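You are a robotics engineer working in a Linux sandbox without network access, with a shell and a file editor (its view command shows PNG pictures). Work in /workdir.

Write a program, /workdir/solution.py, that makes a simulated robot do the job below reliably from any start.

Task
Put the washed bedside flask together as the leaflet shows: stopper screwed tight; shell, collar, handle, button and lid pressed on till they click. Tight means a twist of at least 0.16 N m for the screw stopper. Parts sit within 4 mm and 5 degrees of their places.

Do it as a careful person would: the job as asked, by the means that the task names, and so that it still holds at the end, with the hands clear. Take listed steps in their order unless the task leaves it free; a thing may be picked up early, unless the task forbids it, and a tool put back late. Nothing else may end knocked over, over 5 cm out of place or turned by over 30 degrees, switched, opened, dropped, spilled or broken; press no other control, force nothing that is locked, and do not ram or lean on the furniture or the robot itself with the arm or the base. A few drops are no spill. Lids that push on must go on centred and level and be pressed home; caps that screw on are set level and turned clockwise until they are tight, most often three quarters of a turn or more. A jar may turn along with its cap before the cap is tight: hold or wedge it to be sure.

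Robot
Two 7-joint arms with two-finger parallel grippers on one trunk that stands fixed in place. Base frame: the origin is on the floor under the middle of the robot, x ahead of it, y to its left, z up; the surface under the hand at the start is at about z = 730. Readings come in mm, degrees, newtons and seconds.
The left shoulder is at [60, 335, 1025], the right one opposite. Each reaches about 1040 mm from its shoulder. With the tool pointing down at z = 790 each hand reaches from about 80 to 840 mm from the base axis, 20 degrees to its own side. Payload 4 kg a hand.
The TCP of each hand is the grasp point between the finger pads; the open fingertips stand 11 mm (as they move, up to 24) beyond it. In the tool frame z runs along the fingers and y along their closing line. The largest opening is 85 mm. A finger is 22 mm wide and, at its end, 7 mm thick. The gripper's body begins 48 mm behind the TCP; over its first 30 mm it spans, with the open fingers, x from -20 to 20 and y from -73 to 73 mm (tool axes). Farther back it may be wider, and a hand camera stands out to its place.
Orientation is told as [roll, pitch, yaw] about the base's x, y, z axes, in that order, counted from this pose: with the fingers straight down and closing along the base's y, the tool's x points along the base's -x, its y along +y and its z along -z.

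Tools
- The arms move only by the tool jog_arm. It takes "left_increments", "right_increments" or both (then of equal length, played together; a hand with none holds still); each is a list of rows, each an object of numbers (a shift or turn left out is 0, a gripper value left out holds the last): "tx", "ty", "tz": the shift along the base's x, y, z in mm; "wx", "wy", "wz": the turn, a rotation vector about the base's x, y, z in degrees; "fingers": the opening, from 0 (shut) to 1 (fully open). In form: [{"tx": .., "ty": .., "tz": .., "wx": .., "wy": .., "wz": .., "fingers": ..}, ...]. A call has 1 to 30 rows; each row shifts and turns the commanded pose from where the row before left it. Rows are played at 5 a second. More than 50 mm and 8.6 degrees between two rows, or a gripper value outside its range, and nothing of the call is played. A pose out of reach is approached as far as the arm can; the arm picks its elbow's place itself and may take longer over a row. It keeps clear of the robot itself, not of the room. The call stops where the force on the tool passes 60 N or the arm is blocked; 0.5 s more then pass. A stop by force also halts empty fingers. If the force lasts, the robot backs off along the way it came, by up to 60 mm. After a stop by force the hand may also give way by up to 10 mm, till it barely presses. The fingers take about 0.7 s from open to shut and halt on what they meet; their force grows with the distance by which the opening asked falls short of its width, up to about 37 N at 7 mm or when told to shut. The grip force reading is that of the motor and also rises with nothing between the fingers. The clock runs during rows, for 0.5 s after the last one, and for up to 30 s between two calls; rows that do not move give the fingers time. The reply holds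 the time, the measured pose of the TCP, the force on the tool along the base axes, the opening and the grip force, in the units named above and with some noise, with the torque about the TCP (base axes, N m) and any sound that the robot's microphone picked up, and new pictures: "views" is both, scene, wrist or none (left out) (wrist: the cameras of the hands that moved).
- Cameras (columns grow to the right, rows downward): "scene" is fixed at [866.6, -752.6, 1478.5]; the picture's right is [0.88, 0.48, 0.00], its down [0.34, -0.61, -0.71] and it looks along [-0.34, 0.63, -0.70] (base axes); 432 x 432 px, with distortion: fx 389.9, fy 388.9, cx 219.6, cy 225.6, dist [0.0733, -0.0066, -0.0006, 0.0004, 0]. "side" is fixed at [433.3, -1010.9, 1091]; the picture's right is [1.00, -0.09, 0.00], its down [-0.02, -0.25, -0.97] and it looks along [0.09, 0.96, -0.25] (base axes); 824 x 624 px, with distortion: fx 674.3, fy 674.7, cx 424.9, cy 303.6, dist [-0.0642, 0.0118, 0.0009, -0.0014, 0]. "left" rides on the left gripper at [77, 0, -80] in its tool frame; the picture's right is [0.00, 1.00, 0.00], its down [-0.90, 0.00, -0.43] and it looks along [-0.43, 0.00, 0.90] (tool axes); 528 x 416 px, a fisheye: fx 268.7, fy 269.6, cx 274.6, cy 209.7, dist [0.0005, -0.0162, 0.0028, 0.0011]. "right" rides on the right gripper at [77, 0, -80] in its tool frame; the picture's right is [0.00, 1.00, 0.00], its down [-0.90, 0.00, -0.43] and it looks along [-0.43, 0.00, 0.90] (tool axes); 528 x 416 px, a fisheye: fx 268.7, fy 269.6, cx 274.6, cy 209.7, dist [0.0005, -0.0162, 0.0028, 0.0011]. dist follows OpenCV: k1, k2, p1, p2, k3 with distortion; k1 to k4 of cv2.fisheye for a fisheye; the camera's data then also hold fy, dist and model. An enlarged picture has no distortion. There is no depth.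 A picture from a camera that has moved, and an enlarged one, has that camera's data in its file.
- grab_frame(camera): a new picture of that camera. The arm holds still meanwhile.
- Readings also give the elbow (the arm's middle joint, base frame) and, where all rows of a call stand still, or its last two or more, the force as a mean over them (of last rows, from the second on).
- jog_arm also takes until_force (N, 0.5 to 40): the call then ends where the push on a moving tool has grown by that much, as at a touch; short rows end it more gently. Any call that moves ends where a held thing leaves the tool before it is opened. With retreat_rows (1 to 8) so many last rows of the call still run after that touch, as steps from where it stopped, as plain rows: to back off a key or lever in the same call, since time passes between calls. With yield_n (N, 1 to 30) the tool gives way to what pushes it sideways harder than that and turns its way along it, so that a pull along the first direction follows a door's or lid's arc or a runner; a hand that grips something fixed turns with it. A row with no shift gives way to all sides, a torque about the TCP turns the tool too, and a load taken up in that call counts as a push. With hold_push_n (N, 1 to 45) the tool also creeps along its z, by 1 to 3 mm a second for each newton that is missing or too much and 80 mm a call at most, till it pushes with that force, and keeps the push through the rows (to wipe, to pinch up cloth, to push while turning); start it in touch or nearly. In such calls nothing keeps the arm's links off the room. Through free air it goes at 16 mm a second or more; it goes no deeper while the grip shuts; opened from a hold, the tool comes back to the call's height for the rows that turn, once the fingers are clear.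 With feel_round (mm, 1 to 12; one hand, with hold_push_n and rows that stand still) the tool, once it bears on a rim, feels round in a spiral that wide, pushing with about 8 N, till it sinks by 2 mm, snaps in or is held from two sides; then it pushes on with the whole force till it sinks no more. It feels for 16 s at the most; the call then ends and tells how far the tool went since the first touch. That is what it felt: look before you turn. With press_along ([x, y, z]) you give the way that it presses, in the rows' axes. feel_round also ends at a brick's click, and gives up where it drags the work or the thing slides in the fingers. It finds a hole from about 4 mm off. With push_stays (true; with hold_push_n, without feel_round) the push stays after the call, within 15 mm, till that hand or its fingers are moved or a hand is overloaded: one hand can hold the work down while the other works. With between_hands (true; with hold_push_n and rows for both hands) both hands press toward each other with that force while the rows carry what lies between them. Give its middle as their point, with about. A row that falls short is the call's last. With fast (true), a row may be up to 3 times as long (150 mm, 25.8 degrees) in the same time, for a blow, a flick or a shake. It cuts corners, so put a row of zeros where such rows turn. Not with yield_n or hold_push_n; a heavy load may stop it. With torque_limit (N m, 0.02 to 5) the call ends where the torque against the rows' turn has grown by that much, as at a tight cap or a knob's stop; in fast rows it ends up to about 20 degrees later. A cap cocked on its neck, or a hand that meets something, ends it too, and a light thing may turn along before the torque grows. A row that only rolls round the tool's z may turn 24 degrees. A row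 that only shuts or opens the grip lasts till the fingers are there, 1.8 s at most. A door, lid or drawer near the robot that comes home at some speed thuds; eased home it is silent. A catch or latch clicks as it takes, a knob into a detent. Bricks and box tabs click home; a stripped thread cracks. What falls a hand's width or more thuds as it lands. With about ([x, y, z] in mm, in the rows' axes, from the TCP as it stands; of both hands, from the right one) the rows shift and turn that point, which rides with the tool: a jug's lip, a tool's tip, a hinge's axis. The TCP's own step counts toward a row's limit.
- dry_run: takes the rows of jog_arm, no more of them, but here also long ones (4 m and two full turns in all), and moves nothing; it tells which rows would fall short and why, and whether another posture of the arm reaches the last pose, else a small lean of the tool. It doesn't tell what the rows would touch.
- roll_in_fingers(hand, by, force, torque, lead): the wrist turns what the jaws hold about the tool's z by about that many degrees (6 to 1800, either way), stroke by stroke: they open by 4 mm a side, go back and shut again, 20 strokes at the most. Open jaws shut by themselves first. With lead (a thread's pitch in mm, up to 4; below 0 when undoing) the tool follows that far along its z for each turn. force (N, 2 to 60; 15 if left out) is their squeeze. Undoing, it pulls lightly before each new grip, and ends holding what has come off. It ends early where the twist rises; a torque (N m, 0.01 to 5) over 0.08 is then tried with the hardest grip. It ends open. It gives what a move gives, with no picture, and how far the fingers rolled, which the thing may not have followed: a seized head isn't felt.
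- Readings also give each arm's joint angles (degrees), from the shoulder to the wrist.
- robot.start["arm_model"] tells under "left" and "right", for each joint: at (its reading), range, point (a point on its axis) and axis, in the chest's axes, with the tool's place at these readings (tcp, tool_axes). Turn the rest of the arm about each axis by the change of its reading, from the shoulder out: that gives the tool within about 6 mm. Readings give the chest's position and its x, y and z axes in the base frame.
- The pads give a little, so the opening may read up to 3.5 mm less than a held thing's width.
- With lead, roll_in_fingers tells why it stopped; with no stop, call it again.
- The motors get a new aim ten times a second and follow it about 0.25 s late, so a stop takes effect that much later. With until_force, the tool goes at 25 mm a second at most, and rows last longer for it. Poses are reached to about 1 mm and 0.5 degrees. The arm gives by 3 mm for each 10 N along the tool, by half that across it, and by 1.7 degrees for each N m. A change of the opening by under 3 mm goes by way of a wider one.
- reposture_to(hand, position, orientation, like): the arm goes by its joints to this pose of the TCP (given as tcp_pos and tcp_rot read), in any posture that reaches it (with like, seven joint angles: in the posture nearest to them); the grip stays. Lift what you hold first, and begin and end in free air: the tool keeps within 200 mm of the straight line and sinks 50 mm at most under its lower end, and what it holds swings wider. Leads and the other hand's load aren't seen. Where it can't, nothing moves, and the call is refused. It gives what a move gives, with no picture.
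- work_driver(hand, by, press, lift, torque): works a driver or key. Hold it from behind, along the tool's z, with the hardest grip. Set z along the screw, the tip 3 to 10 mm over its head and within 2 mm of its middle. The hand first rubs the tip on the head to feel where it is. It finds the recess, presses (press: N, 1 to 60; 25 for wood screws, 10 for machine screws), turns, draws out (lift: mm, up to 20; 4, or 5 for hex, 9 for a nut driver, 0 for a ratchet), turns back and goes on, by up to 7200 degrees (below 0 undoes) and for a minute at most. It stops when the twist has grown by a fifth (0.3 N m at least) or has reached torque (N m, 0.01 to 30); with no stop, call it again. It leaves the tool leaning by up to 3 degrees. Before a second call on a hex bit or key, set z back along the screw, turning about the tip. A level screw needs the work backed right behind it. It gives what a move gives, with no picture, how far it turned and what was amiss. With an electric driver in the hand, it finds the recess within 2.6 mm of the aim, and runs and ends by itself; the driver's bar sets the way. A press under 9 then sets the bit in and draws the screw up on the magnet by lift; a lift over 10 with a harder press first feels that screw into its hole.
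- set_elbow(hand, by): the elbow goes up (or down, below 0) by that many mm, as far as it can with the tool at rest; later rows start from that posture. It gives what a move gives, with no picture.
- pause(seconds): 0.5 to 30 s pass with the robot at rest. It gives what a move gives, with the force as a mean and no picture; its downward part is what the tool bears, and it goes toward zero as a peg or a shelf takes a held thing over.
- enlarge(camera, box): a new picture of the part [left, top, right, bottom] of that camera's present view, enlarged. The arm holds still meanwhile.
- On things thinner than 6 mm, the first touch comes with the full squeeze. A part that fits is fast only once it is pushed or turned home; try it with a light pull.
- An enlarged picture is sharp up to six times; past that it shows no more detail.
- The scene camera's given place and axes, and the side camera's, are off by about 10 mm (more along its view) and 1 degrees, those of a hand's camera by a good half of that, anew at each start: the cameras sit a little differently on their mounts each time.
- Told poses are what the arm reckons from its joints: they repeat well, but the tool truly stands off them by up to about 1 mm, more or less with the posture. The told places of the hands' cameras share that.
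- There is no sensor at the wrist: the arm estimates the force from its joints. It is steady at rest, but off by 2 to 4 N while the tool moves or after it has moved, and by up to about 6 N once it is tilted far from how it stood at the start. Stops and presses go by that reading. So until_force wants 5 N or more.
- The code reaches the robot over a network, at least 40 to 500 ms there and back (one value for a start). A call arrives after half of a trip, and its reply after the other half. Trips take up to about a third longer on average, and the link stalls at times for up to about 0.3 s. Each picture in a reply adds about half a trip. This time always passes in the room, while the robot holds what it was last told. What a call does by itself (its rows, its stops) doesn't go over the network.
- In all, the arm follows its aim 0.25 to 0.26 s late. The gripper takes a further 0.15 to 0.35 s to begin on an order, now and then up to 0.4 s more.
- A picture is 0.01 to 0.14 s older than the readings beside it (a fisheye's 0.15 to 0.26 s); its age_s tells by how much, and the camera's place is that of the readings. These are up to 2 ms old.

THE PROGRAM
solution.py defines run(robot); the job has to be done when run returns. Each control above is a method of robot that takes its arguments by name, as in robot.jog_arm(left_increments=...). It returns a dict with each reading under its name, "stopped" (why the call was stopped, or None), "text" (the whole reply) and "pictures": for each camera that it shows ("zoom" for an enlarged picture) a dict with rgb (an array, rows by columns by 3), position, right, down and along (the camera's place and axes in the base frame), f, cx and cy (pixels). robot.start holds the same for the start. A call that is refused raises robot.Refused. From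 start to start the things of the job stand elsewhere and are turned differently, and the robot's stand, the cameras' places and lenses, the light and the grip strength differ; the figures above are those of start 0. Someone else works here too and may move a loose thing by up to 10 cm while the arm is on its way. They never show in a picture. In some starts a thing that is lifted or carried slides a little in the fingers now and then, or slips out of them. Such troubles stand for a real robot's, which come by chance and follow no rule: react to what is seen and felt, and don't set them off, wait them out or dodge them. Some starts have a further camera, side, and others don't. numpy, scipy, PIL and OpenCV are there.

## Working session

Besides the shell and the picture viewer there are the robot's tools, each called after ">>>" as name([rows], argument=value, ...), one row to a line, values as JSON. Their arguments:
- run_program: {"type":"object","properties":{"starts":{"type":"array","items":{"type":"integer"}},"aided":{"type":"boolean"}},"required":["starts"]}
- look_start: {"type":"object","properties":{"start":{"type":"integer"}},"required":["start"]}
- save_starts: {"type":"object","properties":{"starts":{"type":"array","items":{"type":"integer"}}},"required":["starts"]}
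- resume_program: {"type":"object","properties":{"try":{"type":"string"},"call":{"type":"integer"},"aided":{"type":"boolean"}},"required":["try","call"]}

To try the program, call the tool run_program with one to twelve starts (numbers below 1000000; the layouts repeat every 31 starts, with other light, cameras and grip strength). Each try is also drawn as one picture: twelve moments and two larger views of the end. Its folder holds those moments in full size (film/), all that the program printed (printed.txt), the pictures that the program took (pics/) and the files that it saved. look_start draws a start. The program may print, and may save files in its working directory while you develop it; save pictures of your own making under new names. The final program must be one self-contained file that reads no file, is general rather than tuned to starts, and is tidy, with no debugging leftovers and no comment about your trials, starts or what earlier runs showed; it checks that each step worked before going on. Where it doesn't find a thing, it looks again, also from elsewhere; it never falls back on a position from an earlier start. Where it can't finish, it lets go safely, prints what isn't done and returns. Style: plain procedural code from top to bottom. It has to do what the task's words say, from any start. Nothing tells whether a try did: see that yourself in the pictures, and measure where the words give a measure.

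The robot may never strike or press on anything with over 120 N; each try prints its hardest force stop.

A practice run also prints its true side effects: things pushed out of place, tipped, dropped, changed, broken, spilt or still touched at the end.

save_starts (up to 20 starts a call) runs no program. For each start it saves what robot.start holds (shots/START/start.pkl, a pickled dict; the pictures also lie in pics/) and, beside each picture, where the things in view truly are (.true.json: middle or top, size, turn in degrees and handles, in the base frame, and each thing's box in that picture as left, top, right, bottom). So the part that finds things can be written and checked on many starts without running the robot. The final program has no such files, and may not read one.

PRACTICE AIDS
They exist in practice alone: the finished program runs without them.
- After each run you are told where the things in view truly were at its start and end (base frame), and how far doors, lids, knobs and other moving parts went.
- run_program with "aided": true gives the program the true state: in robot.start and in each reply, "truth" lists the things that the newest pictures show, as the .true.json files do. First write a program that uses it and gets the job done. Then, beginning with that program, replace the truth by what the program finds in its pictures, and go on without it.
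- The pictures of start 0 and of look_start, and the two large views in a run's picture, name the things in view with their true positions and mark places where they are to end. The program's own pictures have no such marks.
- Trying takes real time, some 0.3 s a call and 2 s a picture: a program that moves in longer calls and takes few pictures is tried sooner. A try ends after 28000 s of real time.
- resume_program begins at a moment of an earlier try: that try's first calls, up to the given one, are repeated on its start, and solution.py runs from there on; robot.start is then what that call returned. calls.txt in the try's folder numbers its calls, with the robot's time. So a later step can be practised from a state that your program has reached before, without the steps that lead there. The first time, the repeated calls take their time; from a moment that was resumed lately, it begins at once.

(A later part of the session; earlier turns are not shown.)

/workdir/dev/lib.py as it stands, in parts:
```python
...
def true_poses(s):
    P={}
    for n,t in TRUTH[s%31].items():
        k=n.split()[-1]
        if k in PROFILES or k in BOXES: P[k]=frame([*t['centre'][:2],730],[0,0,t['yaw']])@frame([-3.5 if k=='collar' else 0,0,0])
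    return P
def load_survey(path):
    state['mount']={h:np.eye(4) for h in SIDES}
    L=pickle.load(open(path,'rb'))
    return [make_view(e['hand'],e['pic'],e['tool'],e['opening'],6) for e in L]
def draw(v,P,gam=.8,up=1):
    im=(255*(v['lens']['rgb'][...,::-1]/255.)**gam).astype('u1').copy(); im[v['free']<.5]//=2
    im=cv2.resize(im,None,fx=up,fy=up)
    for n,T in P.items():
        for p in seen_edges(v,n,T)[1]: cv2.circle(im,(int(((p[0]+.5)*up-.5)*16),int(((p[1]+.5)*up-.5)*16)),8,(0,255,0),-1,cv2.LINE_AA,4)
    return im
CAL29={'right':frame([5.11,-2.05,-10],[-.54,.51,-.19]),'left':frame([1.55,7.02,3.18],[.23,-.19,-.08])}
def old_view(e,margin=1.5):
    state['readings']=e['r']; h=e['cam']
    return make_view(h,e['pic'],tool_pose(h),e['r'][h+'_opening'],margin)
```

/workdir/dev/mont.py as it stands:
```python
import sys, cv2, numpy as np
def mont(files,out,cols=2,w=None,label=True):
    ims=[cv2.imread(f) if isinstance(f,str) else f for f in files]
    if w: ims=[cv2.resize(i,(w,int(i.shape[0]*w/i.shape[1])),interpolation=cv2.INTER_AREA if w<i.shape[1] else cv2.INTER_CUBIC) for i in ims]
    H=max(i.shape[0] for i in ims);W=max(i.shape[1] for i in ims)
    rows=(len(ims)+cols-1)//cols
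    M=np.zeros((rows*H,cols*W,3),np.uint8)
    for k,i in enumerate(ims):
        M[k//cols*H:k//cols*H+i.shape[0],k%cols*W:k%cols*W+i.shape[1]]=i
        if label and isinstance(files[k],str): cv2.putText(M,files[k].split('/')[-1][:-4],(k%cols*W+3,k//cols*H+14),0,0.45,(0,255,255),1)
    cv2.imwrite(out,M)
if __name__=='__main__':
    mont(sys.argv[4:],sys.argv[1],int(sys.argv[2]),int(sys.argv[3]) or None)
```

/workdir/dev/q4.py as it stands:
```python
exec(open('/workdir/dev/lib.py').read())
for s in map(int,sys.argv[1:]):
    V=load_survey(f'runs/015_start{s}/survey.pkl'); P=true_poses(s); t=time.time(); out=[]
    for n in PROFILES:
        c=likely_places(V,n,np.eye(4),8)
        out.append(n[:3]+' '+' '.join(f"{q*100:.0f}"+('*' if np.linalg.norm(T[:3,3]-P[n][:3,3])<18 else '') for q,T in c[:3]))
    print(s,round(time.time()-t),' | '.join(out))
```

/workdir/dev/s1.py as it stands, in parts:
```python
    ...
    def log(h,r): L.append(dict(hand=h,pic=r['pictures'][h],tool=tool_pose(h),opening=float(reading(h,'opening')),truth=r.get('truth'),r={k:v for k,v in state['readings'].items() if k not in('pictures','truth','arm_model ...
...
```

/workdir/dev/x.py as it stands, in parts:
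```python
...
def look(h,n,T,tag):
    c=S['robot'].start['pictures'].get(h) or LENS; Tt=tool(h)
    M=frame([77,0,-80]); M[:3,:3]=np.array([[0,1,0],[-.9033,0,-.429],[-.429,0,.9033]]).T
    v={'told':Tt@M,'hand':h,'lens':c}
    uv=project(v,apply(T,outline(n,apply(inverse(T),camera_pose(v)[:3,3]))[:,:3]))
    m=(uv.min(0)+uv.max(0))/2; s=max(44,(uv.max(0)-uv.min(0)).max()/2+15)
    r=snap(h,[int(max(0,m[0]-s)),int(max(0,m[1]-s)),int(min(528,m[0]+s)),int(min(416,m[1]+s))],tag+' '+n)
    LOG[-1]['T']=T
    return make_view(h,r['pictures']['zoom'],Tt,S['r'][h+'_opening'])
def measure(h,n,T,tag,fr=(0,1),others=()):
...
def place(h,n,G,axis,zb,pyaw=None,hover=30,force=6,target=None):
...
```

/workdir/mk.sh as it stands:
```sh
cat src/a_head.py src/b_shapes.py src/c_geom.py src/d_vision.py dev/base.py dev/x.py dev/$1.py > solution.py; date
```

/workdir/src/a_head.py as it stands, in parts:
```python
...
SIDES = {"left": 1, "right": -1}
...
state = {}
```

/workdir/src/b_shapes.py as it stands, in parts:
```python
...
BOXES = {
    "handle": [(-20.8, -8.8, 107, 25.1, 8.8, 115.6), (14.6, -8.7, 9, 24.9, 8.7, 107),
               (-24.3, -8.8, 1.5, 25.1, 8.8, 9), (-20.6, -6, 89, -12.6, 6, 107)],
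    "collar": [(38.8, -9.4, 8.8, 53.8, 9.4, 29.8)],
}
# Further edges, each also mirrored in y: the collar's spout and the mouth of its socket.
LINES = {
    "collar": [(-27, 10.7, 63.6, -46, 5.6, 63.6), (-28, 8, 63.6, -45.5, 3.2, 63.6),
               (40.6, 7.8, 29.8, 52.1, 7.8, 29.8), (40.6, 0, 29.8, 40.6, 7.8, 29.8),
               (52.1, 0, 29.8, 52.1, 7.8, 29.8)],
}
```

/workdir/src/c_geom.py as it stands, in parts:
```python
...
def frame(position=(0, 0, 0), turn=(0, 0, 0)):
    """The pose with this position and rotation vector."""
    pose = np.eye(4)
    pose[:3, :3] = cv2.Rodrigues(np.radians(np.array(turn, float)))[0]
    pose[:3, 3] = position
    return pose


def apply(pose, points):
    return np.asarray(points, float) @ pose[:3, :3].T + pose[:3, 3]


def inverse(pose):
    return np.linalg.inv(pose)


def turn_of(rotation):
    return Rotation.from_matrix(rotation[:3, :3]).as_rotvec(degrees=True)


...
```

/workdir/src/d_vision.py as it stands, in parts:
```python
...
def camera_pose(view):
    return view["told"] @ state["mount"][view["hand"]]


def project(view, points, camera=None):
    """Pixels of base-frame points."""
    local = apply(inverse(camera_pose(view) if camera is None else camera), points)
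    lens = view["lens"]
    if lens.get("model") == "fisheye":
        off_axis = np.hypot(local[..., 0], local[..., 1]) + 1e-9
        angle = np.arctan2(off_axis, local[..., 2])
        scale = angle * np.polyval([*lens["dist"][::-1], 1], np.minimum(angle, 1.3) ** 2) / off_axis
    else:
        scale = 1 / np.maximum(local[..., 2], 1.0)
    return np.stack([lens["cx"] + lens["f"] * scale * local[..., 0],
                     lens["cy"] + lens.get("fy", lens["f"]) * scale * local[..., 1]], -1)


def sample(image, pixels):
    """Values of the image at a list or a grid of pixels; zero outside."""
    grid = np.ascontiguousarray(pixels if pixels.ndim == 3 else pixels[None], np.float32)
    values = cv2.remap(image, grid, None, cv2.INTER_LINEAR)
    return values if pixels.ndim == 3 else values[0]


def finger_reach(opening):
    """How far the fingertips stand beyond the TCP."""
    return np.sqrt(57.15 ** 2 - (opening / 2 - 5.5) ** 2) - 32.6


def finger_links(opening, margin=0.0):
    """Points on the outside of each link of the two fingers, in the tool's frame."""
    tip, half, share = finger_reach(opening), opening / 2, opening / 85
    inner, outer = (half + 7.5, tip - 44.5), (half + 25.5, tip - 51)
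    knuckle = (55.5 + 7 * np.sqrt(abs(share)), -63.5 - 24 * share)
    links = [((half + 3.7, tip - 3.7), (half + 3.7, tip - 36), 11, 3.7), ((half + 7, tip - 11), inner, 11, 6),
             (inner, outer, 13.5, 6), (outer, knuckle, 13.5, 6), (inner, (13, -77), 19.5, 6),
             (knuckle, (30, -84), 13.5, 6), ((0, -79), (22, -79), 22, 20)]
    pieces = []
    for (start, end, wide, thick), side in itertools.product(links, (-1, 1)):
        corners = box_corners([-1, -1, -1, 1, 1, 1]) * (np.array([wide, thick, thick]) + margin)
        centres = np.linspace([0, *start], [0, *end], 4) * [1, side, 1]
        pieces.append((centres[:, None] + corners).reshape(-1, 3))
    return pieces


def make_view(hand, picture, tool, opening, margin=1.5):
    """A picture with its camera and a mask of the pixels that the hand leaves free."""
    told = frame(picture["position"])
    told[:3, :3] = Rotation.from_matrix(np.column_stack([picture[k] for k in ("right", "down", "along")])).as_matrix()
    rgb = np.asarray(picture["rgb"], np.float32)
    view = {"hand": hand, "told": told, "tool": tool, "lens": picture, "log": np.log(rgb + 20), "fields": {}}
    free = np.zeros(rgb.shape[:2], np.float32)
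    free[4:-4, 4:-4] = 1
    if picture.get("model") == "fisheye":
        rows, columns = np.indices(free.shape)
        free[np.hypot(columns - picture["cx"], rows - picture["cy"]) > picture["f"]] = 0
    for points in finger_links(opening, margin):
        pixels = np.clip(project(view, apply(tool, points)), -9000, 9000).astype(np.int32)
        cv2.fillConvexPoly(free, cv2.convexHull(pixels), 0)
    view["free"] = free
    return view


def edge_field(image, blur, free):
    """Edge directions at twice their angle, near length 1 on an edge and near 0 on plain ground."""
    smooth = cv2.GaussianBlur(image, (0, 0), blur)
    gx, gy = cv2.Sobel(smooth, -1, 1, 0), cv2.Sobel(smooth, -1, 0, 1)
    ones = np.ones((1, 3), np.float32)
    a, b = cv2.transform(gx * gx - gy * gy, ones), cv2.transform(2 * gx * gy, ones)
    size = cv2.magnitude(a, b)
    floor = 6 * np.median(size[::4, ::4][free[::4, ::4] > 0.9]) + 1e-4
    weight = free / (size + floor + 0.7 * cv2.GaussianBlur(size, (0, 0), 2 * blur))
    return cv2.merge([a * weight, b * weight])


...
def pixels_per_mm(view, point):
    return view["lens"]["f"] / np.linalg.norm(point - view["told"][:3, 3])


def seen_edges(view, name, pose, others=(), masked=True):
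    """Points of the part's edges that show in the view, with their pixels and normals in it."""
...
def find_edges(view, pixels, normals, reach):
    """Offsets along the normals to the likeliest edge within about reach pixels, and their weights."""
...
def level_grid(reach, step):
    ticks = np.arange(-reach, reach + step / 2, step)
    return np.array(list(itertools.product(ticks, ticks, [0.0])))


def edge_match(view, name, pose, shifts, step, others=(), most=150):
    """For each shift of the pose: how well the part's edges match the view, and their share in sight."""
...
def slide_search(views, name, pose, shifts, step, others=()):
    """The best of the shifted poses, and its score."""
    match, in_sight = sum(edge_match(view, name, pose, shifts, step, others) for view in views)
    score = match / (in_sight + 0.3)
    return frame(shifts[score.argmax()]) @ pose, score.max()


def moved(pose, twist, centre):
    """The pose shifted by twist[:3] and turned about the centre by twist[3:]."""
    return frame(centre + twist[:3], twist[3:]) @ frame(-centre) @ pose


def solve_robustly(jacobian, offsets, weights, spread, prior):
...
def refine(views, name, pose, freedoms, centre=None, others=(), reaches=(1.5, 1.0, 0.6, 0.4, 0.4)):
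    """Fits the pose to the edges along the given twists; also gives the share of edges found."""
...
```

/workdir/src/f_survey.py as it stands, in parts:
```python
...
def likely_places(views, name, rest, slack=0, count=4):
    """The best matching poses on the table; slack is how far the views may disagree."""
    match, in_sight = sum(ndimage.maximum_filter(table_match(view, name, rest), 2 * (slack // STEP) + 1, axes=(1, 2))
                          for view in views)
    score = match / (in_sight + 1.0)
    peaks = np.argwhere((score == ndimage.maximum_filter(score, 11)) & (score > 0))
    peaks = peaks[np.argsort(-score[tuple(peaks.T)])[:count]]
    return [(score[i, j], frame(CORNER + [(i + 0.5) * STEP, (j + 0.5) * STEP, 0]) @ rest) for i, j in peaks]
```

```bash
cd /workdir && cat >> src/f_survey.py <<'EOF'

def adjust_mounts(sightings, places, reach, search=0):
    """One step of fitting the cameras' mounts and the parts' places together.

    A sighting is a view and a part's name, or a view and the finger pads. With search, each part is
    first looked for that far around its place."""
    columns = {key: 6 * index for index, key in enumerate([*SIDES, *places])}
    rows = []
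    for view, name in sightings:
        pose = found = places.get(name, view["tool"])
        if search and name in places:
            found, score = slide_search([view], name, pose, level_grid(search, 2), 2)
            if score < 0.12:
                continue
        points, pixels, normals = seen_edges(view, name, found)
        if len(points) < 8:
            continue
        scale = pixels_per_mm(view, points.mean(0))
        offsets, weights = find_edges(view, pixels, normals, max(min(reach, 1.5) * scale, 1.0))
        points += pose[:3, 3] - found[:3, 3]
        expected = project(view, points)
        jacobian = np.zeros((len(points), 6 * len(columns)))
        for index, twist in enumerate(0.1 * np.eye(6)):
            camera = camera_pose(view) @ frame(twist[:3], twist[3:])
            jacobian[:, columns[view["hand"]] + index] = ((project(view, points, camera) - expected) * normals).sum(1)
            if name in places and index in table_freedoms(name):
                shifted = project(view, apply(moved(np.eye(4), twist, pose[:3, 3]), points))
                jacobian[:, columns[name] + index] = ((shifted - expected) * normals).sum(1)
        offsets += ((pixels - expected) * normals).sum(1)
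        window = max(reach * scale, 0.7)
        rows.append(np.column_stack([10 * jacobian / window, offsets / window, weights]))
    rows = np.vstack(rows)
    step = solve_robustly(rows[:, :-2], rows[:, -2], rows[:, -1], 1.2, np.full(6 * len(columns), 0.02 / reach ** 2))
    for key, first in columns.items():
        twist = step[first:first + 6]
        if key in SIDES:
            state["mount"][key] = state["mount"][key] @ frame(twist[:3], twist[3:])
        else:
            places[key] = moved(places[key], twist, places[key][:3, 3])


def table_freedoms(name):
    return [0, 1, 5] if name in BOXES else [0, 1]

EOF
cat > dev/q5.py <<'EOF'
exec(open('/workdir/dev/lib.py').read())
C={}
for s in (29,20,8,25,28,9,2,5,14,12):
    V=load_survey(f'runs/015_start{s}/survey.pkl'); P=true_poses(s); P0=dict(P); t=time.time()
    S=[(v,n) for v in V for n in P]
    for r,se in ((10,16),(3,6),(1.5,0),(1,0),(.7,0),(.7,0)): adjust_mounts(S,P,r,se)
    d=np.array([P[n][:2,3]-P0[n][:2,3] for n in P])
    print(s,round(time.time()-t),*[f'{m[:3,3]} {turn_of(m)}' for m in state['mount'].values()],d.mean(0),d.std(0))
    C[s]=dict(state['mount']),P
pickle.dump(C,open('dev/cal.pkl','wb'))
EOF
python dev/q5.py
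```

```text
29 3 [2.61 6.72 1.43] [ 0.04 -0.14 -0.15] [  5.22  -1.39 -10.94] [-0.6   0.58 -0.14] [-1.1   0.58] [0.44 0.47]
20 3 [-1.97 -0.07  6.44] [-0.44 -0.47  0.27] [ 6.18 -0.77  2.42] [-0.17  0.58  0.09] [-0.02  0.41] [0.46 0.73]
8 3 [11.83 11.04  2.52] [-0.33  0.27  0.18] [ 3.34 -5.33  1.59] [ 0.18 -0.44 -0.48] [-0.45  0.19] [0.93 0.28]
25 3 [ 2.73  6.47 -7.88] [-0.05  0.04 -0.16] [-1.5  -4.73 10.88] [-0.21 -0.39 -0.06] [-1.34  0.8 ] [1.21 1.56]
28 3 [-0.37 -7.94  8.29] [-0.21 -0.3   0.16] [ 3.19 -3.94 11.14] [-0.17 -0.54  0.11] [-0.44 -0.  ] [0.59 0.38]
9 3 [ 0.07  4.43 -7.7 ] [-0.06  0.33 -0.28] [ 0.48 -1.66 -3.65] [-0.17 -0.37 -0.26] [-0.4  -0.39] [0.39 0.52]
2 3 [-4.    2.32 15.26] [-0.    0.11  0.48] [ 7.91 -4.47  2.6 ] [-0.64  0.39  0.54] [ 1.28 -0.63] [0.61 0.75]
5 3 [  2.79   4.25 -13.19] [-0.07  0.19 -0.64] [ 0.12 -1.69 -8.47] [ 0.2  -0.14  0.01] [-0.23 -0.78] [0.45 0.85]
14 3 [-6.46 -5.89 12.79] [0.48 0.1  0.07] [  3.09  -6.3  -10.67] [ 0.07 -0.03 -0.06] [ 0.25 -0.04] [0.68 0.44]
12 3 [ -5.44  -2.24 -11.46] [-0.08  0.07 -0.13] [ 6.19  1.36 -4.94] [-0.63 -0.14 -0.12] [-0.02 -0.36] [0.74 0.53]
```

```bash
cd /workdir && cat > dev/q6.py <<'EOF'
exec(open('/workdir/dev/lib.py').read())
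C=pickle.load(open('dev/cal.pkl','rb')); ims=[]
for s in (29,8,2,25):
    V=load_survey(f'runs/015_start{s}/survey.pkl'); state['mount']=C[s][0]
    for v in V[:2]:
        BOXES['pads']=[(-11,42.7,-26.5,11,49.2,11),(-11,-49.2,-26.5,11,-42.7,11)]
        v['free'][:]=1
        c=project(v,apply(v['tool'],[0,0,-8])).astype(int)*3
        ims.append(draw(v,{'pads':v['tool']},.6,3)[c[1]-170:c[1]+170,c[0]-390:c[0]+390])
mont(ims,'v/a.png',2,780)
EOF
python dev/q6.py
```

```text
(no output)
```

View /workdir/v/a.png

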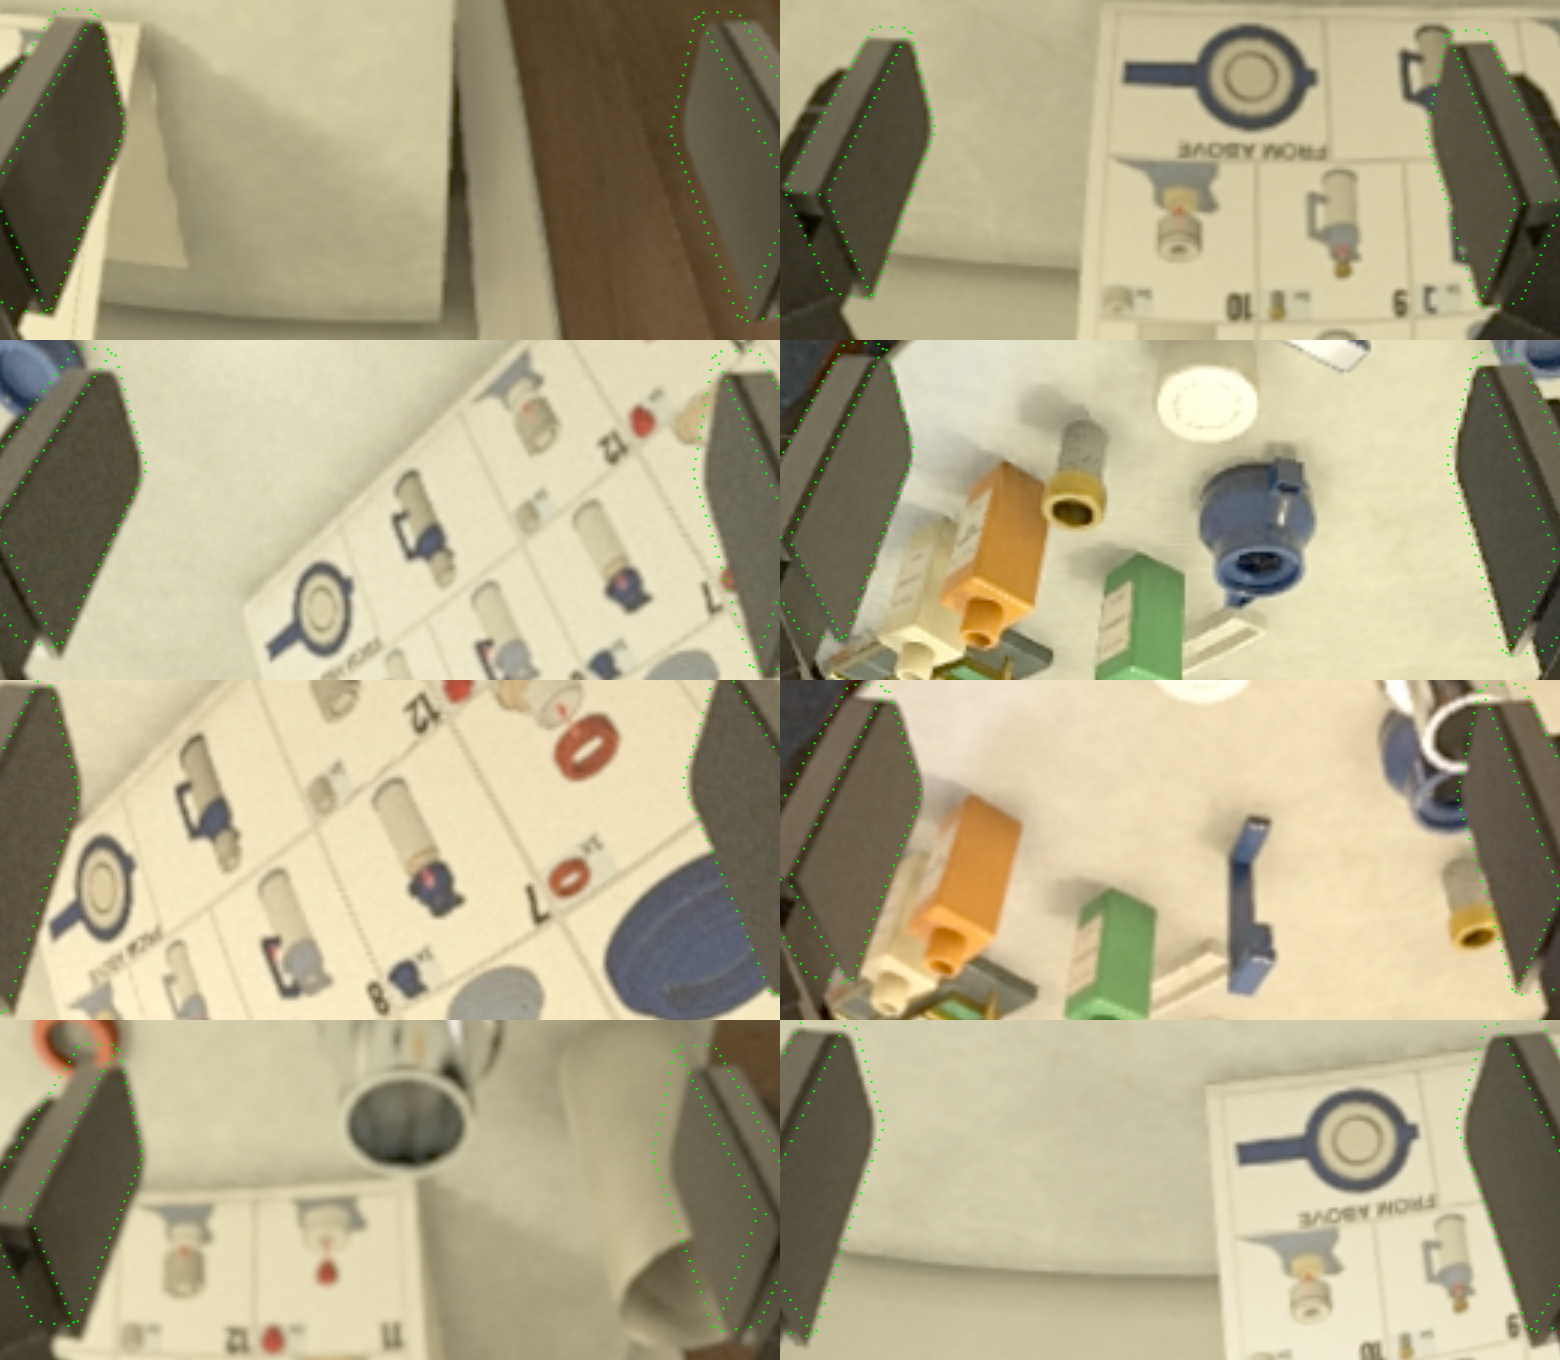

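```bash
cd /workdir && cat > dev/q7.py <<'EOF'
exec(open('/workdir/dev/lib.py').read())
C=pickle.load(open('dev/cal.pkl','rb'))
BOXES['pad']=[[-10.2,0,-37.5,10.2,6.5,0]]
def pads(v): return [v['tool']@frame(turn=(0,0,t))@frame((0,v['opening']/2,finger_reach(v['opening']))) for t in (0,180)]
D=[]
for s in C:
    L=pickle.load(open(f'runs/015_start{s}/survey.pkl','rb')); V=load_survey(f'runs/015_start{s}/survey.pkl')
    for v,e in zip(V,L): v['opening']=e['opening']; v['free'][:]=1
    for h in SIDES: D.append([s,h,[v for v in V if v['hand']==h],np.zeros(3)])
print([v['opening'] for v in V])
ex=np.zeros(2)
for it,reach in enumerate((1.5,1,1,.7,.5,.5)):
    rows=[]
    for k,(s,h,V,d) in enumerate(D):
        state['mount']=C[s][0]
        if it==0:
            g=np.array(list(itertools.product(np.arange(-4,4.1,.5),repeat=3)))
            sc=sum(edge_match(v,'pad',p,g,1,[('pad',q)])[0]*(3 if v['opening']>50 else 1) for v in V for p,q in itertools.permutations(pads(v))); d[:]=g[sc.argmax()]
        for v in V:
            sh=v['opening']<50
            PP=[v['tool']@frame(d if it else inverse(V[0]['tool'])[:3,:3]@d*0)@inverse(v['tool'])@p@frame([0,*ex*sh]) for p in pads(v)]
            for p,q in itertools.permutations(PP):
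                pts,px,nm=seen_edges(v,'pad',p,[('pad',q)]); sc=pixels_per_mm(v,pts.mean(0)); off,w=find_edges(v,px,nm,reach*sc)
                J=np.zeros((len(pts),68)); dd=lambda q:((project(v,q)-px)*nm).sum(1)*10
                for i in range(3): J[:,3*k+i]=dd(pts+.1*v['tool'][:3,i])
                loc=apply(inverse(p),pts); b=BOXES['pad'][0]
                for j in range(6):
                    m=abs(loc[:,j%3]-b[j])<1e-6; J[m,60+j]=dd(pts+.1*p[:3,j%3])[m]
                for j in (0,1): J[:,66+j]=dd(pts+.1*p[:3,1+j])*sh
                rows.append(np.c_[J/sc,off/sc,w*(1 if sh else 4)])
        if it==0: d[:]=0
    R=np.vstack(rows); st=solve_robustly(R[:,:-2],R[:,-2],R[:,-1],reach,np.r_[np.full(60,.1),np.full(8,.001)])
    for k,e in enumerate(D): e[3]+=st[3*k:3*k+3]
    BOXES['pad']=[list(np.array(BOXES['pad'][0])+st[60:66])]; ex+=st[66:]
    print(np.array(BOXES['pad']),ex)
print(np.array([e[3] for e in D]).T, np.mean([e[3] for e in D],0))
EOF
python dev/q7.py
```

```text
[85.1, 85.1, 0.0, 0.0, 0.0, 0.0, 0.0, 0.0, 0.0, 0.0, 0.0, 0.0]
[[-11.36   1.11 -37.08  11.66   7.07   0.4 ]] [-1.17 -1.05]
[[-11.75   1.51 -36.67  11.92   7.52   1.91]] [-1.74 -1.01]
[[-11.95   1.83 -36.28  12.1    7.86   2.62]] [-2.14 -1.09]
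[[-12.06   2.05 -35.89  12.13   8.14   3.16]] [-2.45 -1.14]
[[-12.16   2.22 -35.55  12.12   8.39   3.53]] [-2.68 -1.19]
[[-12.24   2.41 -35.27  12.13   8.67   3.94]] [-2.92 -1.15]
[[-1.86 -2.7  -2.23 -4.9  -3.06 -3.21 -2.86 -2.61 -3.05 -3.95 -2.44 -3.7  -3.49 -3.78 -2.06 -4.67 -3.09 -2.86 -3.54 -3.01]
 [ 1.26 -0.08  0.87  0.75  0.09  0.4   1.72 -0.26  0.61  0.46  0.94  0.69  0.89  0.24  1.36 -0.47  1.14  0.72  1.16  1.08]
 [-0.48  0.43  1.01  1.83 -1.31  0.06 -1.6  -2.65 -0.64  1.34  1.55  0.53  0.51  1.01  0.78  1.47 -1.84 -0.55 -1.12 -0.27]] [-3.15  0.68  0.  ]
```

```bash
cd /workdir && sed -i 's/np.full(8,.001)\]/[.001,1e5,.001,.001,.001,.001,.001,.001]]/; s/(1.5,1,1,.7,.5,.5)/(1.5,1,1,.7,.5,.5,.5,.4)/' dev/q7.py && python dev/q7.py | tail -6
```

```text
[[-11.53   0.   -38.5   11.97   5.34  -1.15]] [ 0.13 -2.02]
[[-11.63   0.   -38.48  11.97   5.19  -1.16]] [ 0.36 -2.18]
[[-11.73   0.   -38.41  11.95   5.09  -1.18]] [ 0.53 -2.36]
[[ 2.2   2.24  2.14  0.09  1.15  1.81  1.44  1.77  1.97  0.47  2.23  0.9   0.22  1.13  2.78  0.26  1.49  2.51  1.41  1.72]
 [ 1.29  0.23  0.56  0.98  0.93  0.57  1.72 -0.44  0.47  0.51  0.97  0.64  0.49  0.76  1.32 -0.56  0.65  0.86  0.75  1.39]
 [-0.33  0.03  0.97  1.95 -1.18  0.43 -2.35 -2.05  0.16  2.05  0.83  0.32  0.36  1.27  0.13  0.77 -0.71 -0.92 -1.33 -0.43]] [ 1.5  0.7 -0. ]
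```

```bash
cd /workdir && cat > dev/q8.py <<'EOF'
exec(open('/workdir/dev/lib.py').read())
state['mount']=CAL29
L=pickle.load(open('runs/005_start29/log.pkl','rb'))
ims=[]
for h in SIDES:
    A=[e for e in L if e['tag']=='full' and e['cam']==h]; print(len(A))
    S=[e for e in pickle.load(open('runs/015_start29/survey.pkl','rb'))+pickle.load(open('runs/014_start29/survey.pkl','rb')) if e['hand']==h]
    for op in (85.1,0):
        vs=[make_view(h,e['pic'],e['tool'],op) for e in S if abs(e['opening']-op)<2]+([old_view(e) for e in A] if op else [])
        v=vs[0]; v['lens']=dict(v['lens'],rgb=np.mean([u['lens']['rgb'] for u in vs],0)); v['free'][:]=1
        t=finger_reach(op); BOXES['pads']=[(-11,op/2,t-37.5,11,op/2+6.5,t)]
        c=project(v,apply(v['tool'],[0,op/2,t-18])).astype(int)*5
        ims.append(draw(v,{'pads':v['tool']},.6,5)[c[1]-280:c[1]+280,c[0]-190:c[0]+190])
mont(ims,'v/a.png',4,380)
EOF
python dev/q8.py
```

```text
12
12
```

View /workdir/v/a.png

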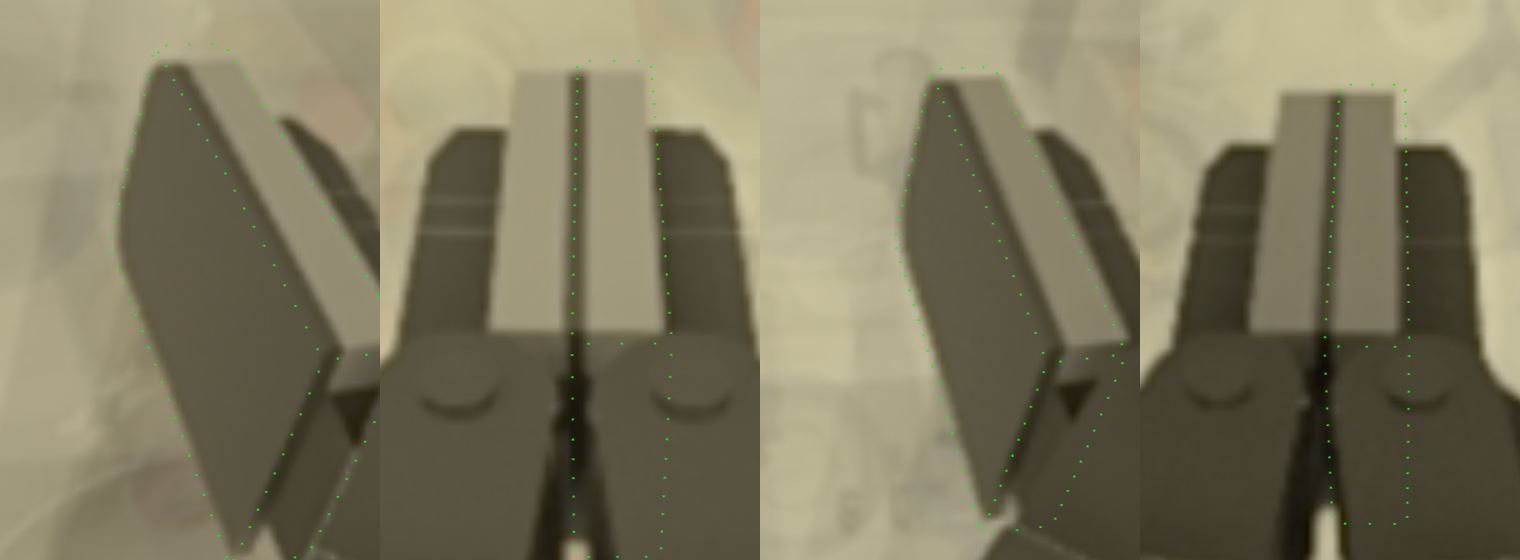

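```bash
cd /workdir && cat > dev/q7.py <<'EOF'
exec(open('/workdir/dev/lib.py').read())
C=pickle.load(open('dev/cal.pkl','rb'))
def setl(p):
    xa,xb,y1,y2,zt,zb=p; y0=42.6
    LINES['fingers']=[(xa,y1,zb,xa,y1,zt),(xa,y2,zb,xa,y2,zt),(xa,y0,zt,xa,y2,zt),(xa,y1,zb,xa,y2,zb),(xa,y0,zt,xb,y0,zt),(xb,y0,zt,xb,y0,zb)]
p=np.array([11,-11,44,49.8,10.3,-26.5]); setl(p)
D=[]
for s in C:
    V=load_survey(f'runs/015_start{s}/survey.pkl')
    for v in V[:2]: v['free'][:]=1; D.append([s,v,np.zeros(3)])
for it,reach in enumerate((1.5,1,1,.7,.5,.5,.4,.4,.4)):
    rows=[]
    for k,(s,v,d) in enumerate(D):
        state['mount']=C[s][0]
        if it==0:
            g=np.array(list(itertools.product(np.arange(-20,20.1,1.3),repeat=3))); T,q=slide_search([v],'fingers',v['tool'],g,1.3); d[:]=(inverse(v['tool'])@T)[:3,3]; print(round(q,2),end=' ')
        T=v['tool']@frame(d)
        pts,px,nm=seen_edges(v,'fingers',T); sc=pixels_per_mm(v,pts.mean(0)); off,w=find_edges(v,px,nm,reach*sc)
        J=np.zeros((len(pts),66)); dd=lambda q:((project(v,q)-px)*nm).sum(1)*10
        for i in range(3): J[:,3*k+i]=dd(pts+.1*T[:3,i])
        loc=apply(inverse(T),pts); sg=np.sign(loc[:,1]); loc[:,1]*=sg
        for j in range(6):
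            m=abs(loc[:,j//2]-p[j])<1e-6; J[m,60+j]=(dd(pts+.1*T[:3,j//2])*(sg if j//2==1 else 1))[m]
        rows.append(np.c_[J/sc,off/sc,w])
    R=np.vstack(rows); pr=np.zeros((60,68)); pr[:,:60]=np.eye(60)*.1; pr[:,66]=-.1*np.concatenate([e[2] for e in D]); pr[:,67]=5; R=np.vstack([R,pr])
    st=solve_robustly(R[:,:-2],R[:,-2],R[:,-1],reach,np.full(66,.001))
    for k,e in enumerate(D): e[2]+=st[3*k:3*k+3]
    p+=st[60:]; setl(p)
print(p); print(np.array([e[2] for e in D]).T, np.mean([e[2] for e in D],0))
EOF
python dev/q7.py
```

```text
0.38 0.36 0.43 0.35 0.38 0.41 0.38 0.42 0.4 0.36 0.39 0.42 0.39 0.34 0.34 0.4 0.38 0.39 0.38 0.36 [  9.09 -10.3   45.42  50.86   9.62 -25.72]
[[ 1.1   0.35  0.82 -1.4   0.09  0.12  0.06  0.24  0.39 -0.93  0.94 -0.71 -0.87 -0.64  1.27 -1.58  0.21  0.61 -0.53  0.1 ]
 [ 1.29  0.07  0.75  0.74  0.59  0.57  1.72 -0.31  0.54  0.42  1.11  0.77  0.78  0.53  1.29 -0.56  1.14  0.79  1.1   1.28]
 [-0.23  0.15  1.4   1.81 -1.33  0.32 -2.07 -1.54 -0.38  1.5   0.81  0.16  1.06  1.21  0.17  0.64 -1.77 -1.04 -1.16 -0.34]] [-0.02  0.73 -0.03]
```

```bash
cd /workdir && cat > dev/q9.py <<'EOF'
exec(open('/workdir/dev/lib.py').read())
state['mount']=CAL29
L=pickle.load(open('runs/005_start29/log.pkl','rb'))
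out=[]
for a,b in zip(L,L[1:]):
    if (a['tag']=='full')!=(b['tag']=='full') and a['cam']==b['cam'] and np.linalg.norm(np.subtract(a['pic']['position'],b['pic']['position']))<.5:
        f,z=(a,b) if a['tag']=='full' else (b,a); f,z=old_view(f),old_view(z); l=z['lens']
        r,c=np.indices(z['free'].shape); ray=np.stack([(c-l['cx'])/l['f'],(r-l['cy'])/l.get('fy',l['f']),1+0*r],-1)*300
        w=sample(f['lens']['rgb'].astype('f4'),project(f,apply(camera_pose(z),ray))).mean(2); g=cv2.GaussianBlur(l['rgb'].astype('f4').mean(2),(0,0),3)
        M=cv2.findTransformECC(g,w,np.eye(2,3,dtype='f4'),cv2.MOTION_TRANSLATION)[1]; out.append(M[:,2]*f['lens']['f']/l['f'])
print(np.array(out).T, {k:v for k,v in l.items() if k!='rgb'})
EOF
python dev/q9.py
```

```text
[[-0.44 -0.53 -0.57 -0.61 -0.55 -0.53 -0.27 -0.57 -0.54 -0.55 -0.65 -0.51 -0.52 -0.5  -0.43 -0.81 -0.49 -0.76 -0.5  -0.7  -0.55 -0.65 -0.5  -0.65]
 [-0.3  -0.59 -0.52 -0.1  -0.5  -0.37 -0.52 -0.67 -0.47 -0.54 -0.46 -0.39 -0.44 -0.12 -0.56 -0.25  0.02 -0.49 -0.5  -0.62 -0.47 -0.32 -0.21 -0.55]] {'position': array([ 351.3,   62.7, 1030.3]), 'right': array([ 1.,  0., -0.]), 'down': array([ 0.  , -0.9 ,  0.43]), 'along': array([-0.  , -0.43, -0.9 ]), 'f': 1565.5, 'cx': 267.6, 'cy': 129.1, 'age_s': 0.257}
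```

```bash
cd /workdir && python - <<'EOF'
s=open('src/d_vision.py').read()
s=s.replace('''lens.get("fy", lens["f"]) * scale * local[..., 1]], -1)''','''lens.get("fy", lens["f"]) * scale * local[..., 1]], -1) - 0.5''')
open('src/d_vision.py','w').write(s)
EOF
python dev/q5.py; python dev/q7.py
```

```text
29 4 [2.55 6.53 1.41] [ 0.13 -0.25 -0.16] [  5.23  -1.49 -10.93] [-0.5   0.47 -0.17] [-1.11  0.57] [0.46 0.47]
20 3 [-2.   -0.16  6.46] [-0.34 -0.58  0.28] [ 6.07 -0.89  2.47] [-0.07  0.48  0.09] [-0.04  0.4 ] [0.47 0.74]
8 4 [11.74 10.86  2.6 ] [-0.23  0.17  0.17] [ 3.28 -5.49  1.63] [ 0.27 -0.54 -0.5 ] [-0.43  0.21] [0.96 0.27]
25 4 [ 2.65  6.47 -7.79] [ 0.06 -0.06 -0.17] [-1.51 -5.04 10.87] [-0.13 -0.5  -0.07] [-1.34  0.81] [1.19 1.56]
28 4 [-0.5  -8.49  8.28] [-0.16 -0.4   0.15] [ 3.08 -4.37 11.17] [-0.12 -0.64  0.1 ] [-0.45 -0.01] [0.61 0.4 ]
9 4 [ 0.05  4.3  -7.69] [ 0.04  0.22 -0.28] [ 0.27 -1.82 -3.61] [-0.07 -0.46 -0.27] [-0.42 -0.4 ] [0.38 0.52]
2 5 [-4.14  2.19 15.26] [0.09 0.02 0.48] [ 7.71 -4.73  2.63] [-0.56  0.31  0.53] [ 1.25 -0.63] [0.6  0.75]
5 5 [  2.76   3.98 -13.17] [ 0.01  0.08 -0.64] [-0.05 -1.83 -8.41] [ 0.3  -0.23 -0.  ] [-0.25 -0.78] [0.43 0.83]
14 4 [-6.57 -5.97 12.82] [0.58 0.   0.07] [  3.02  -6.56 -10.65] [ 0.15 -0.13 -0.07] [ 0.24 -0.04] [0.67 0.43]
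12 4 [ -5.52  -2.44 -11.42] [ 0.01 -0.03 -0.14] [ 6.21  1.1  -4.93] [-0.54 -0.25 -0.14] [-0.04 -0.35] [0.76 0.51]
0.38 0.36 0.43 0.34 0.38 0.41 0.38 0.43 0.39 0.34 0.39 0.41 0.39 0.33 0.34 0.38 0.38 0.39 0.38 0.36 [  9.21 -10.19  45.42  50.85   9.72 -25.63]
[[ 1.11  0.27  0.73 -1.47  0.05  0.08 -0.12  0.34  0.68 -0.76  0.9  -0.74 -0.91 -0.6   1.32 -1.64  0.11  0.65 -0.53  0.14]
 [ 1.26  0.11  0.73  0.66  0.52  0.56  1.68 -0.29  0.46  0.36  1.11  0.62  0.68  0.39  1.27 -0.67  1.06  0.75  1.05  1.32]
 [-0.28  0.11  1.36  1.83 -1.28  0.32 -2.08 -1.54 -0.32  1.56  0.77  0.16  1.02  1.23  0.17  0.66 -1.81 -1.03 -1.14 -0.31]] [-0.02  0.68 -0.03]
```

```bash
cd /workdir && python - <<'EOF'
s=open('src/b_shapes.py').read()
s=s.replace("""# Further edges, each also mirrored in y: the collar's spout and the mouth of its socket.""","""# Further edges, each also mirrored in y: the collar's spout and socket, and the pads of the open fingers.""")
s=s.replace("""               (52.1, 0, 29.8, 52.1, 7.8, 29.8)],
""","""               (52.1, 0, 29.8, 52.1, 7.8, 29.8)],
    "fingers": [(9.2, 45.4, -25.6, 9.2, 45.4, 9.7), (9.2, 50.9, -25.6, 9.2, 50.9, 9.7),
                (9.2, 42.6, 9.7, 9.2, 50.9, 9.7), (9.2, 45.4, -25.6, 9.2, 50.9, -25.6),
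                (9.2, 42.6, 9.7, -10.2, 42.6, 9.7), (-10.2, 42.6, 9.7, -10.2, 42.6, -25.6)],
""")
open('src/b_shapes.py','w').write(s)
s=open('src/d_vision.py').read()
a=s.index('def make_view'); b=s.index('def edge_field')
s=s[:a]+'''def make_view(hand, picture, tool, opening):
    """A picture with its camera and a mask of the pixels that the hand leaves free."""
    told = frame(picture["position"], turn_of(np.column_stack([picture[k] for k in ("right", "down", "along")])))
    rgb = np.asarray(picture["rgb"], np.float32)
    free = np.zeros(rgb.shape[:2], np.float32)
    view = {"hand": hand, "told": told, "tool": tool, "opening": opening, "lens": picture,
            "log": np.log(rgb + 20), "free": free, "fields": {}}
    free[4:-4, 4:-4] = 1
    if picture.get("model") == "fisheye":
        rows, columns = np.indices(free.shape)
        free[np.hypot(columns - picture["cx"], rows - picture["cy"]) > picture["f"]] = 0
    for points in finger_links(opening):
        pixels = np.clip(project(view, apply(tool, points)), -9000, 9000).astype(np.int32)
        cv2.fillConvexPoly(free, cv2.convexHull(pixels), 0)
    return view


'''+s[b:]
s=s.replace("def finger_links(opening, margin=0.0)","def finger_links(opening)").replace("* (np.array([wide, thick, thick]) + margin)","* [wide, thick, thick]")
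open('src/d_vision.py','w').write(s)
s=open('dev/lib.py').read()
s=s.replace(",e['opening'],6)",",e['opening'])").replace("_opening'],margin)","_opening'])")
open('dev/lib.py','w').write(s)
EOF
cat >> src/f_survey.py <<'EOF'

def unmasked(view):
    return {**view, "free": np.ones_like(view["free"]), "fields": {}}


def centre_on_fingers(views):
    """Shifts the camera's mount so that it sees its own open fingers where they are."""
    hand, ticks = views[0]["hand"], np.arange(-21, 21.1, 1.4)
    shifts = np.array(list(itertools.product(ticks, repeat=3)))
    match = sum(edge_match(unmasked(view), "fingers", view["tool"], shifts @ camera_pose(view)[:3, :3].T, 1.4)[0]
                for view in views)
    state["mount"][hand] = state["mount"][hand] @ frame(-shifts[match.argmax()])

EOF
cat >> dev/lib.py <<'EOF'
def precal(path):
    V=load_survey(path)
    for h in SIDES: centre_on_fingers([v for v in V if v['hand']==h and v['opening']>84])
    return [make_view(v['hand'],v['lens'],v['tool'],v['opening']) for v in V]
EOF
sed -i 's/V=load_survey/V=precal/; s/np.eye(4),8)/np.eye(4),SL)/; s/^for s in map(int,sys.argv\[1:\])/SL=int(sys.argv[1])\nfor s in map(int,sys.argv[2:])/' dev/q4.py
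python dev/q4.py 0 29 8 25 20 5 12 > v/o1 & python dev/q4.py 4 29 8 25 20 5 12; wait; cat v/o1
```

```text
29 17 foo 46* 28 25 | cus 51* 43 35 | she 35* 19 18 | lin 26* 23 18 | spa 40* 33 28 | sea 43 39 38* | col 31* 19 15 | str 40* 23 21 | sto 46* 46* 37 | but 50* 50* 38 | lid 31 30 27
8 18 foo 43* 29 20 | cus 48* 40 33 | she 30* 18 17 | lin 26* 17 15 | spa 41* 31 28 | sea 47* 38 36 | col 34* 14 13 | str 34* 23 22 | sto 41* 41* 38 | but 44* 32 32 | lid 28 25 22
25 16 foo 45* 30 29 | cus 52* 44 42 | she 32* 18 18 | lin 28* 21 20 | spa 40* 34 34 | sea 51* 43 37 | col 29* 18 17 | str 38* 26 23 | sto 48* 40 38 | but 47* 38 37 | lid 33 30* 29
20 17 foo 41* 28 27 | cus 52* 35 33 | she 27* 17 16 | lin 22* 16 16 | spa 41* 31 28 | sea 42 39* 37 | col 29* 13 12 | str 36* 28 19 | sto 41* 36 30 | but 41* 37 35 | lid 31 26 24
5 22 foo 43* 27 21 | cus 48* 42 33 | she 29* 19 17 | lin 21* 20 19 | spa 42* 33 29 | sea 47* 39 34 | col 33* 18 13 | str 37* 26 19 | sto 35 35 34* | but 42* 32 28 | lid 31 27 26
12 24 foo 45* 22 21 | cus 51* 51* 45 | she 28* 17 17 | lin 24* 19 17 | spa 33 32* 32 | sea 49* 49* 43 | col 29* 19 13 | str 38* 25 22 | sto 39 36* 33 | but 48* 34 34 | lid 32 31 24
29 18 foo 40* 26 22 | cus 46* 31 30 | she 33* 16 15 | lin 22* 21 15 | spa 38* 31 27 | sea 39 36* 34 | col 26* 16 11 | str 35* 19 16 | sto 36* 31 26 | but 45* 27 26 | lid 26 24 22
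8 17 foo 36* 27 18 | cus 34 32* 28 | she 26* 14 14 | lin 17* 14 13 | spa 35* 28 26 | sea 38* 31 30 | col 26* 11 10 | str 24* 13 13 | sto 30 28 26* | but 30* 24 20 | lid 22 18 17
25 18 foo 42* 29 23 | cus 41* 37 32 | she 26* 16 16 | lin 22* 17 16 | spa 36* 32 32 | sea 47* 38 34 | col 26* 13 12 | str 33* 21 18 | sto 39* 31 30 | but 34* 26 24 | lid 27 26* 22
20 18 foo 37* 26 24 | cus 42* 27 26 | she 22* 13 11 | lin 18* 13 12 | spa 37* 28 26 | sea 37 33* 33 | col 24* 10 9 | str 31* 23 12 | sto 30* 28 23 | but 29 28* 21 | lid 25 19 17
5 22 foo 41* 25 18 | cus 39* 39 29 | she 26* 15 14 | lin 18* 15 15 | spa 40* 31 28 | sea 46* 32 29 | col 29* 16 11 | str 32* 23 14 | sto 32 29 28 | but 36* 23 21 | lid 25 21 19
12 21 foo 41* 19 18 | cus 45* 37 26 | she 23* 14 14 | lin 21* 16 12 | spa 31 30 28* | sea 46* 41 26 | col 27* 16 11 | str 35* 21 14 | sto 32* 31 27 | but 41* 29 25 | lid 26 24 18
```

```bash
cd /workdir && python - <<'EOF'
s=open('src/f_survey.py').read()
s=s.replace("points, pixels, normals = seen_edges(view, name, found)\n","points, pixels, normals = seen_edges(view, name, found)\n")
s=s.replace("    score = match / (in_sight + 1.0)\n","    score = ndimage.gaussian_filter(match / (in_sight + 1.0), 0.4)\n")
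open('src/f_survey.py','w').write(s)
EOF
cat > dev/q10.py <<'EOF'
exec(open('/workdir/dev/lib.py').read())
C=pickle.load(open('dev/cal.pkl','rb'))
for s in map(int,sys.argv[1:]):
    V=precal(f'runs/015_start{s}/survey.pkl'); state['mount']=C[s][0]; P=C[s][1]; t=time.time(); out=[]
    for n in ('lid','stopper','spacer','seal','liner','button'):
        c=[(q,*refine(V,n,T,np.eye(6)[:2],reaches=(3,1.5,1))) for q,T in likely_places(V,n,np.eye(4),0,10)]
        who=lambda T:next((k[:3] for k in P if np.linalg.norm(T[:3,3]-P[k][:3,3])<25),'-')
        rank=[who(T) for _,T,_ in c].index(n[:3]) if n[:3] in [who(T) for _,T,_ in c] else -1
        c.sort(key=lambda e:-e[2])
        out.append(f'{n[:3]}#{rank} true {refine(V,n,P[n],np.eye(6)[:2],reaches=(1,))[1]*100:.0f}: '+' '.join(f"{sh*100:.0f}{who(T)}" for q,T,sh in c[:4]))
    print(s,round(time.time()-t),' | '.join(out))
EOF
python dev/q10.py 29 8 25 > v/o1 & python dev/q10.py 20 5 12; wait; cat v/o1
```

```text
20 17 lid#3 true 33: 37col 34lid 28- 25foo | sto#0 true 64: 65sto 41sea 35spa 34foo | spa#0 true 69: 69spa 35foo 24- 24cus | sea#0 true 64: 64sea 54spa 37foo 33cus | lin#0 true 44: 43lin 30- 26- 24- | but#0 true 69: 68but 39cus 34han 32-
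5 16 lid#6 true 31: 31lid 30foo 27col 22spa | sto#1 true 62: 62sto 44sea 37- 36- | spa#0 true 65: 65spa 37foo 24sea 22cus | sea#0 true 77: 77sea 48spa 38cus 37- | lin#0 true 40: 40lin 35- 28- 27- | but#0 true 70: 70but 38cus 33han 27-
12 13 lid#2 true 37: 37lid 32col 30- 29- | sto#0 true 67: 68sto 45sea 40- 38foo | spa#2 true 56: 56spa 37foo 31- 25cus | sea#0 true 77: 76sea 44- 43spa 40cus | lin#0 true 46: 45lin 33- 30- 25- | but#0 true 75: 75but 39cus 30- 30-
29 18 lid#5 true 39: 39lid 32foo 30- 27- | sto#0 true 76: 76sto 37foo 35sea 35spa | spa#0 true 77: 77spa 36foo 28- 27- | sea#1 true 67: 67sea 45spa 42foo 39cus | lin#0 true 50: 49lin 39- 27- 26- | but#0 true 78: 78but 43cus 37- 33-
8 16 lid#6 true 35: 35lid 34- 27col 27foo | sto#0 true 70: 70sto 44sea 35foo 35- | spa#0 true 73: 73spa 40foo 29- 27- | sea#0 true 79: 79sea 48spa 44foo 38- | lin#0 true 48: 47lin 23- 22- 22- | but#0 true 76: 76but 46cus 37- 37sea
25 13 lid#0 true 47: 47lid 38- 35col 30- | sto#0 true 71: 71sto 44sea 34- 33- | spa#0 true 69: 69spa 35foo 30- 26sto | sea#0 true 76: 76sea 47spa 45- 39- | lin#0 true 48: 48lin 38- 32- 31- | but#0 true 62: 62but 45cus 35- 33-
```

```bash
cd /workdir && cat > dev/q11.py <<'EOF'
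exec(open('/workdir/dev/lib.py').read())
C=pickle.load(open('dev/cal.pkl','rb')); ims=[]
V=precal('runs/015_start20/survey.pkl'); state['mount']=C[20][0]; P=C[20][1]
for v in V:
    px=seen_edges(v,'lid',P['lid'])[1]
    if len(px)>150 and len(ims)<5:
        c=px.mean(0).astype(int); im=cv2.getRectSubPix(v['lens']['rgb'][...,::-1].copy(),(60,60),tuple(map(float,c))); ims.append(cv2.resize(im,(300,300),interpolation=cv2.INTER_CUBIC))
state['mount']=CAL29; P=pickle.load(open('dev/m1.pkl','rb'))[1]
L=pickle.load(open('runs/005_start29/log.pkl','rb'))
for n,k in (('lid',0),('lid',2),('shell',2),('cushion',0),('liner',2)):
    v=old_view([e for e in L if e['tag']==n][k]); ims.append(draw(v,{}))
mont(ims,'v/a.png',5,340)
EOF
python dev/q11.py
```

```text
(no output)
```

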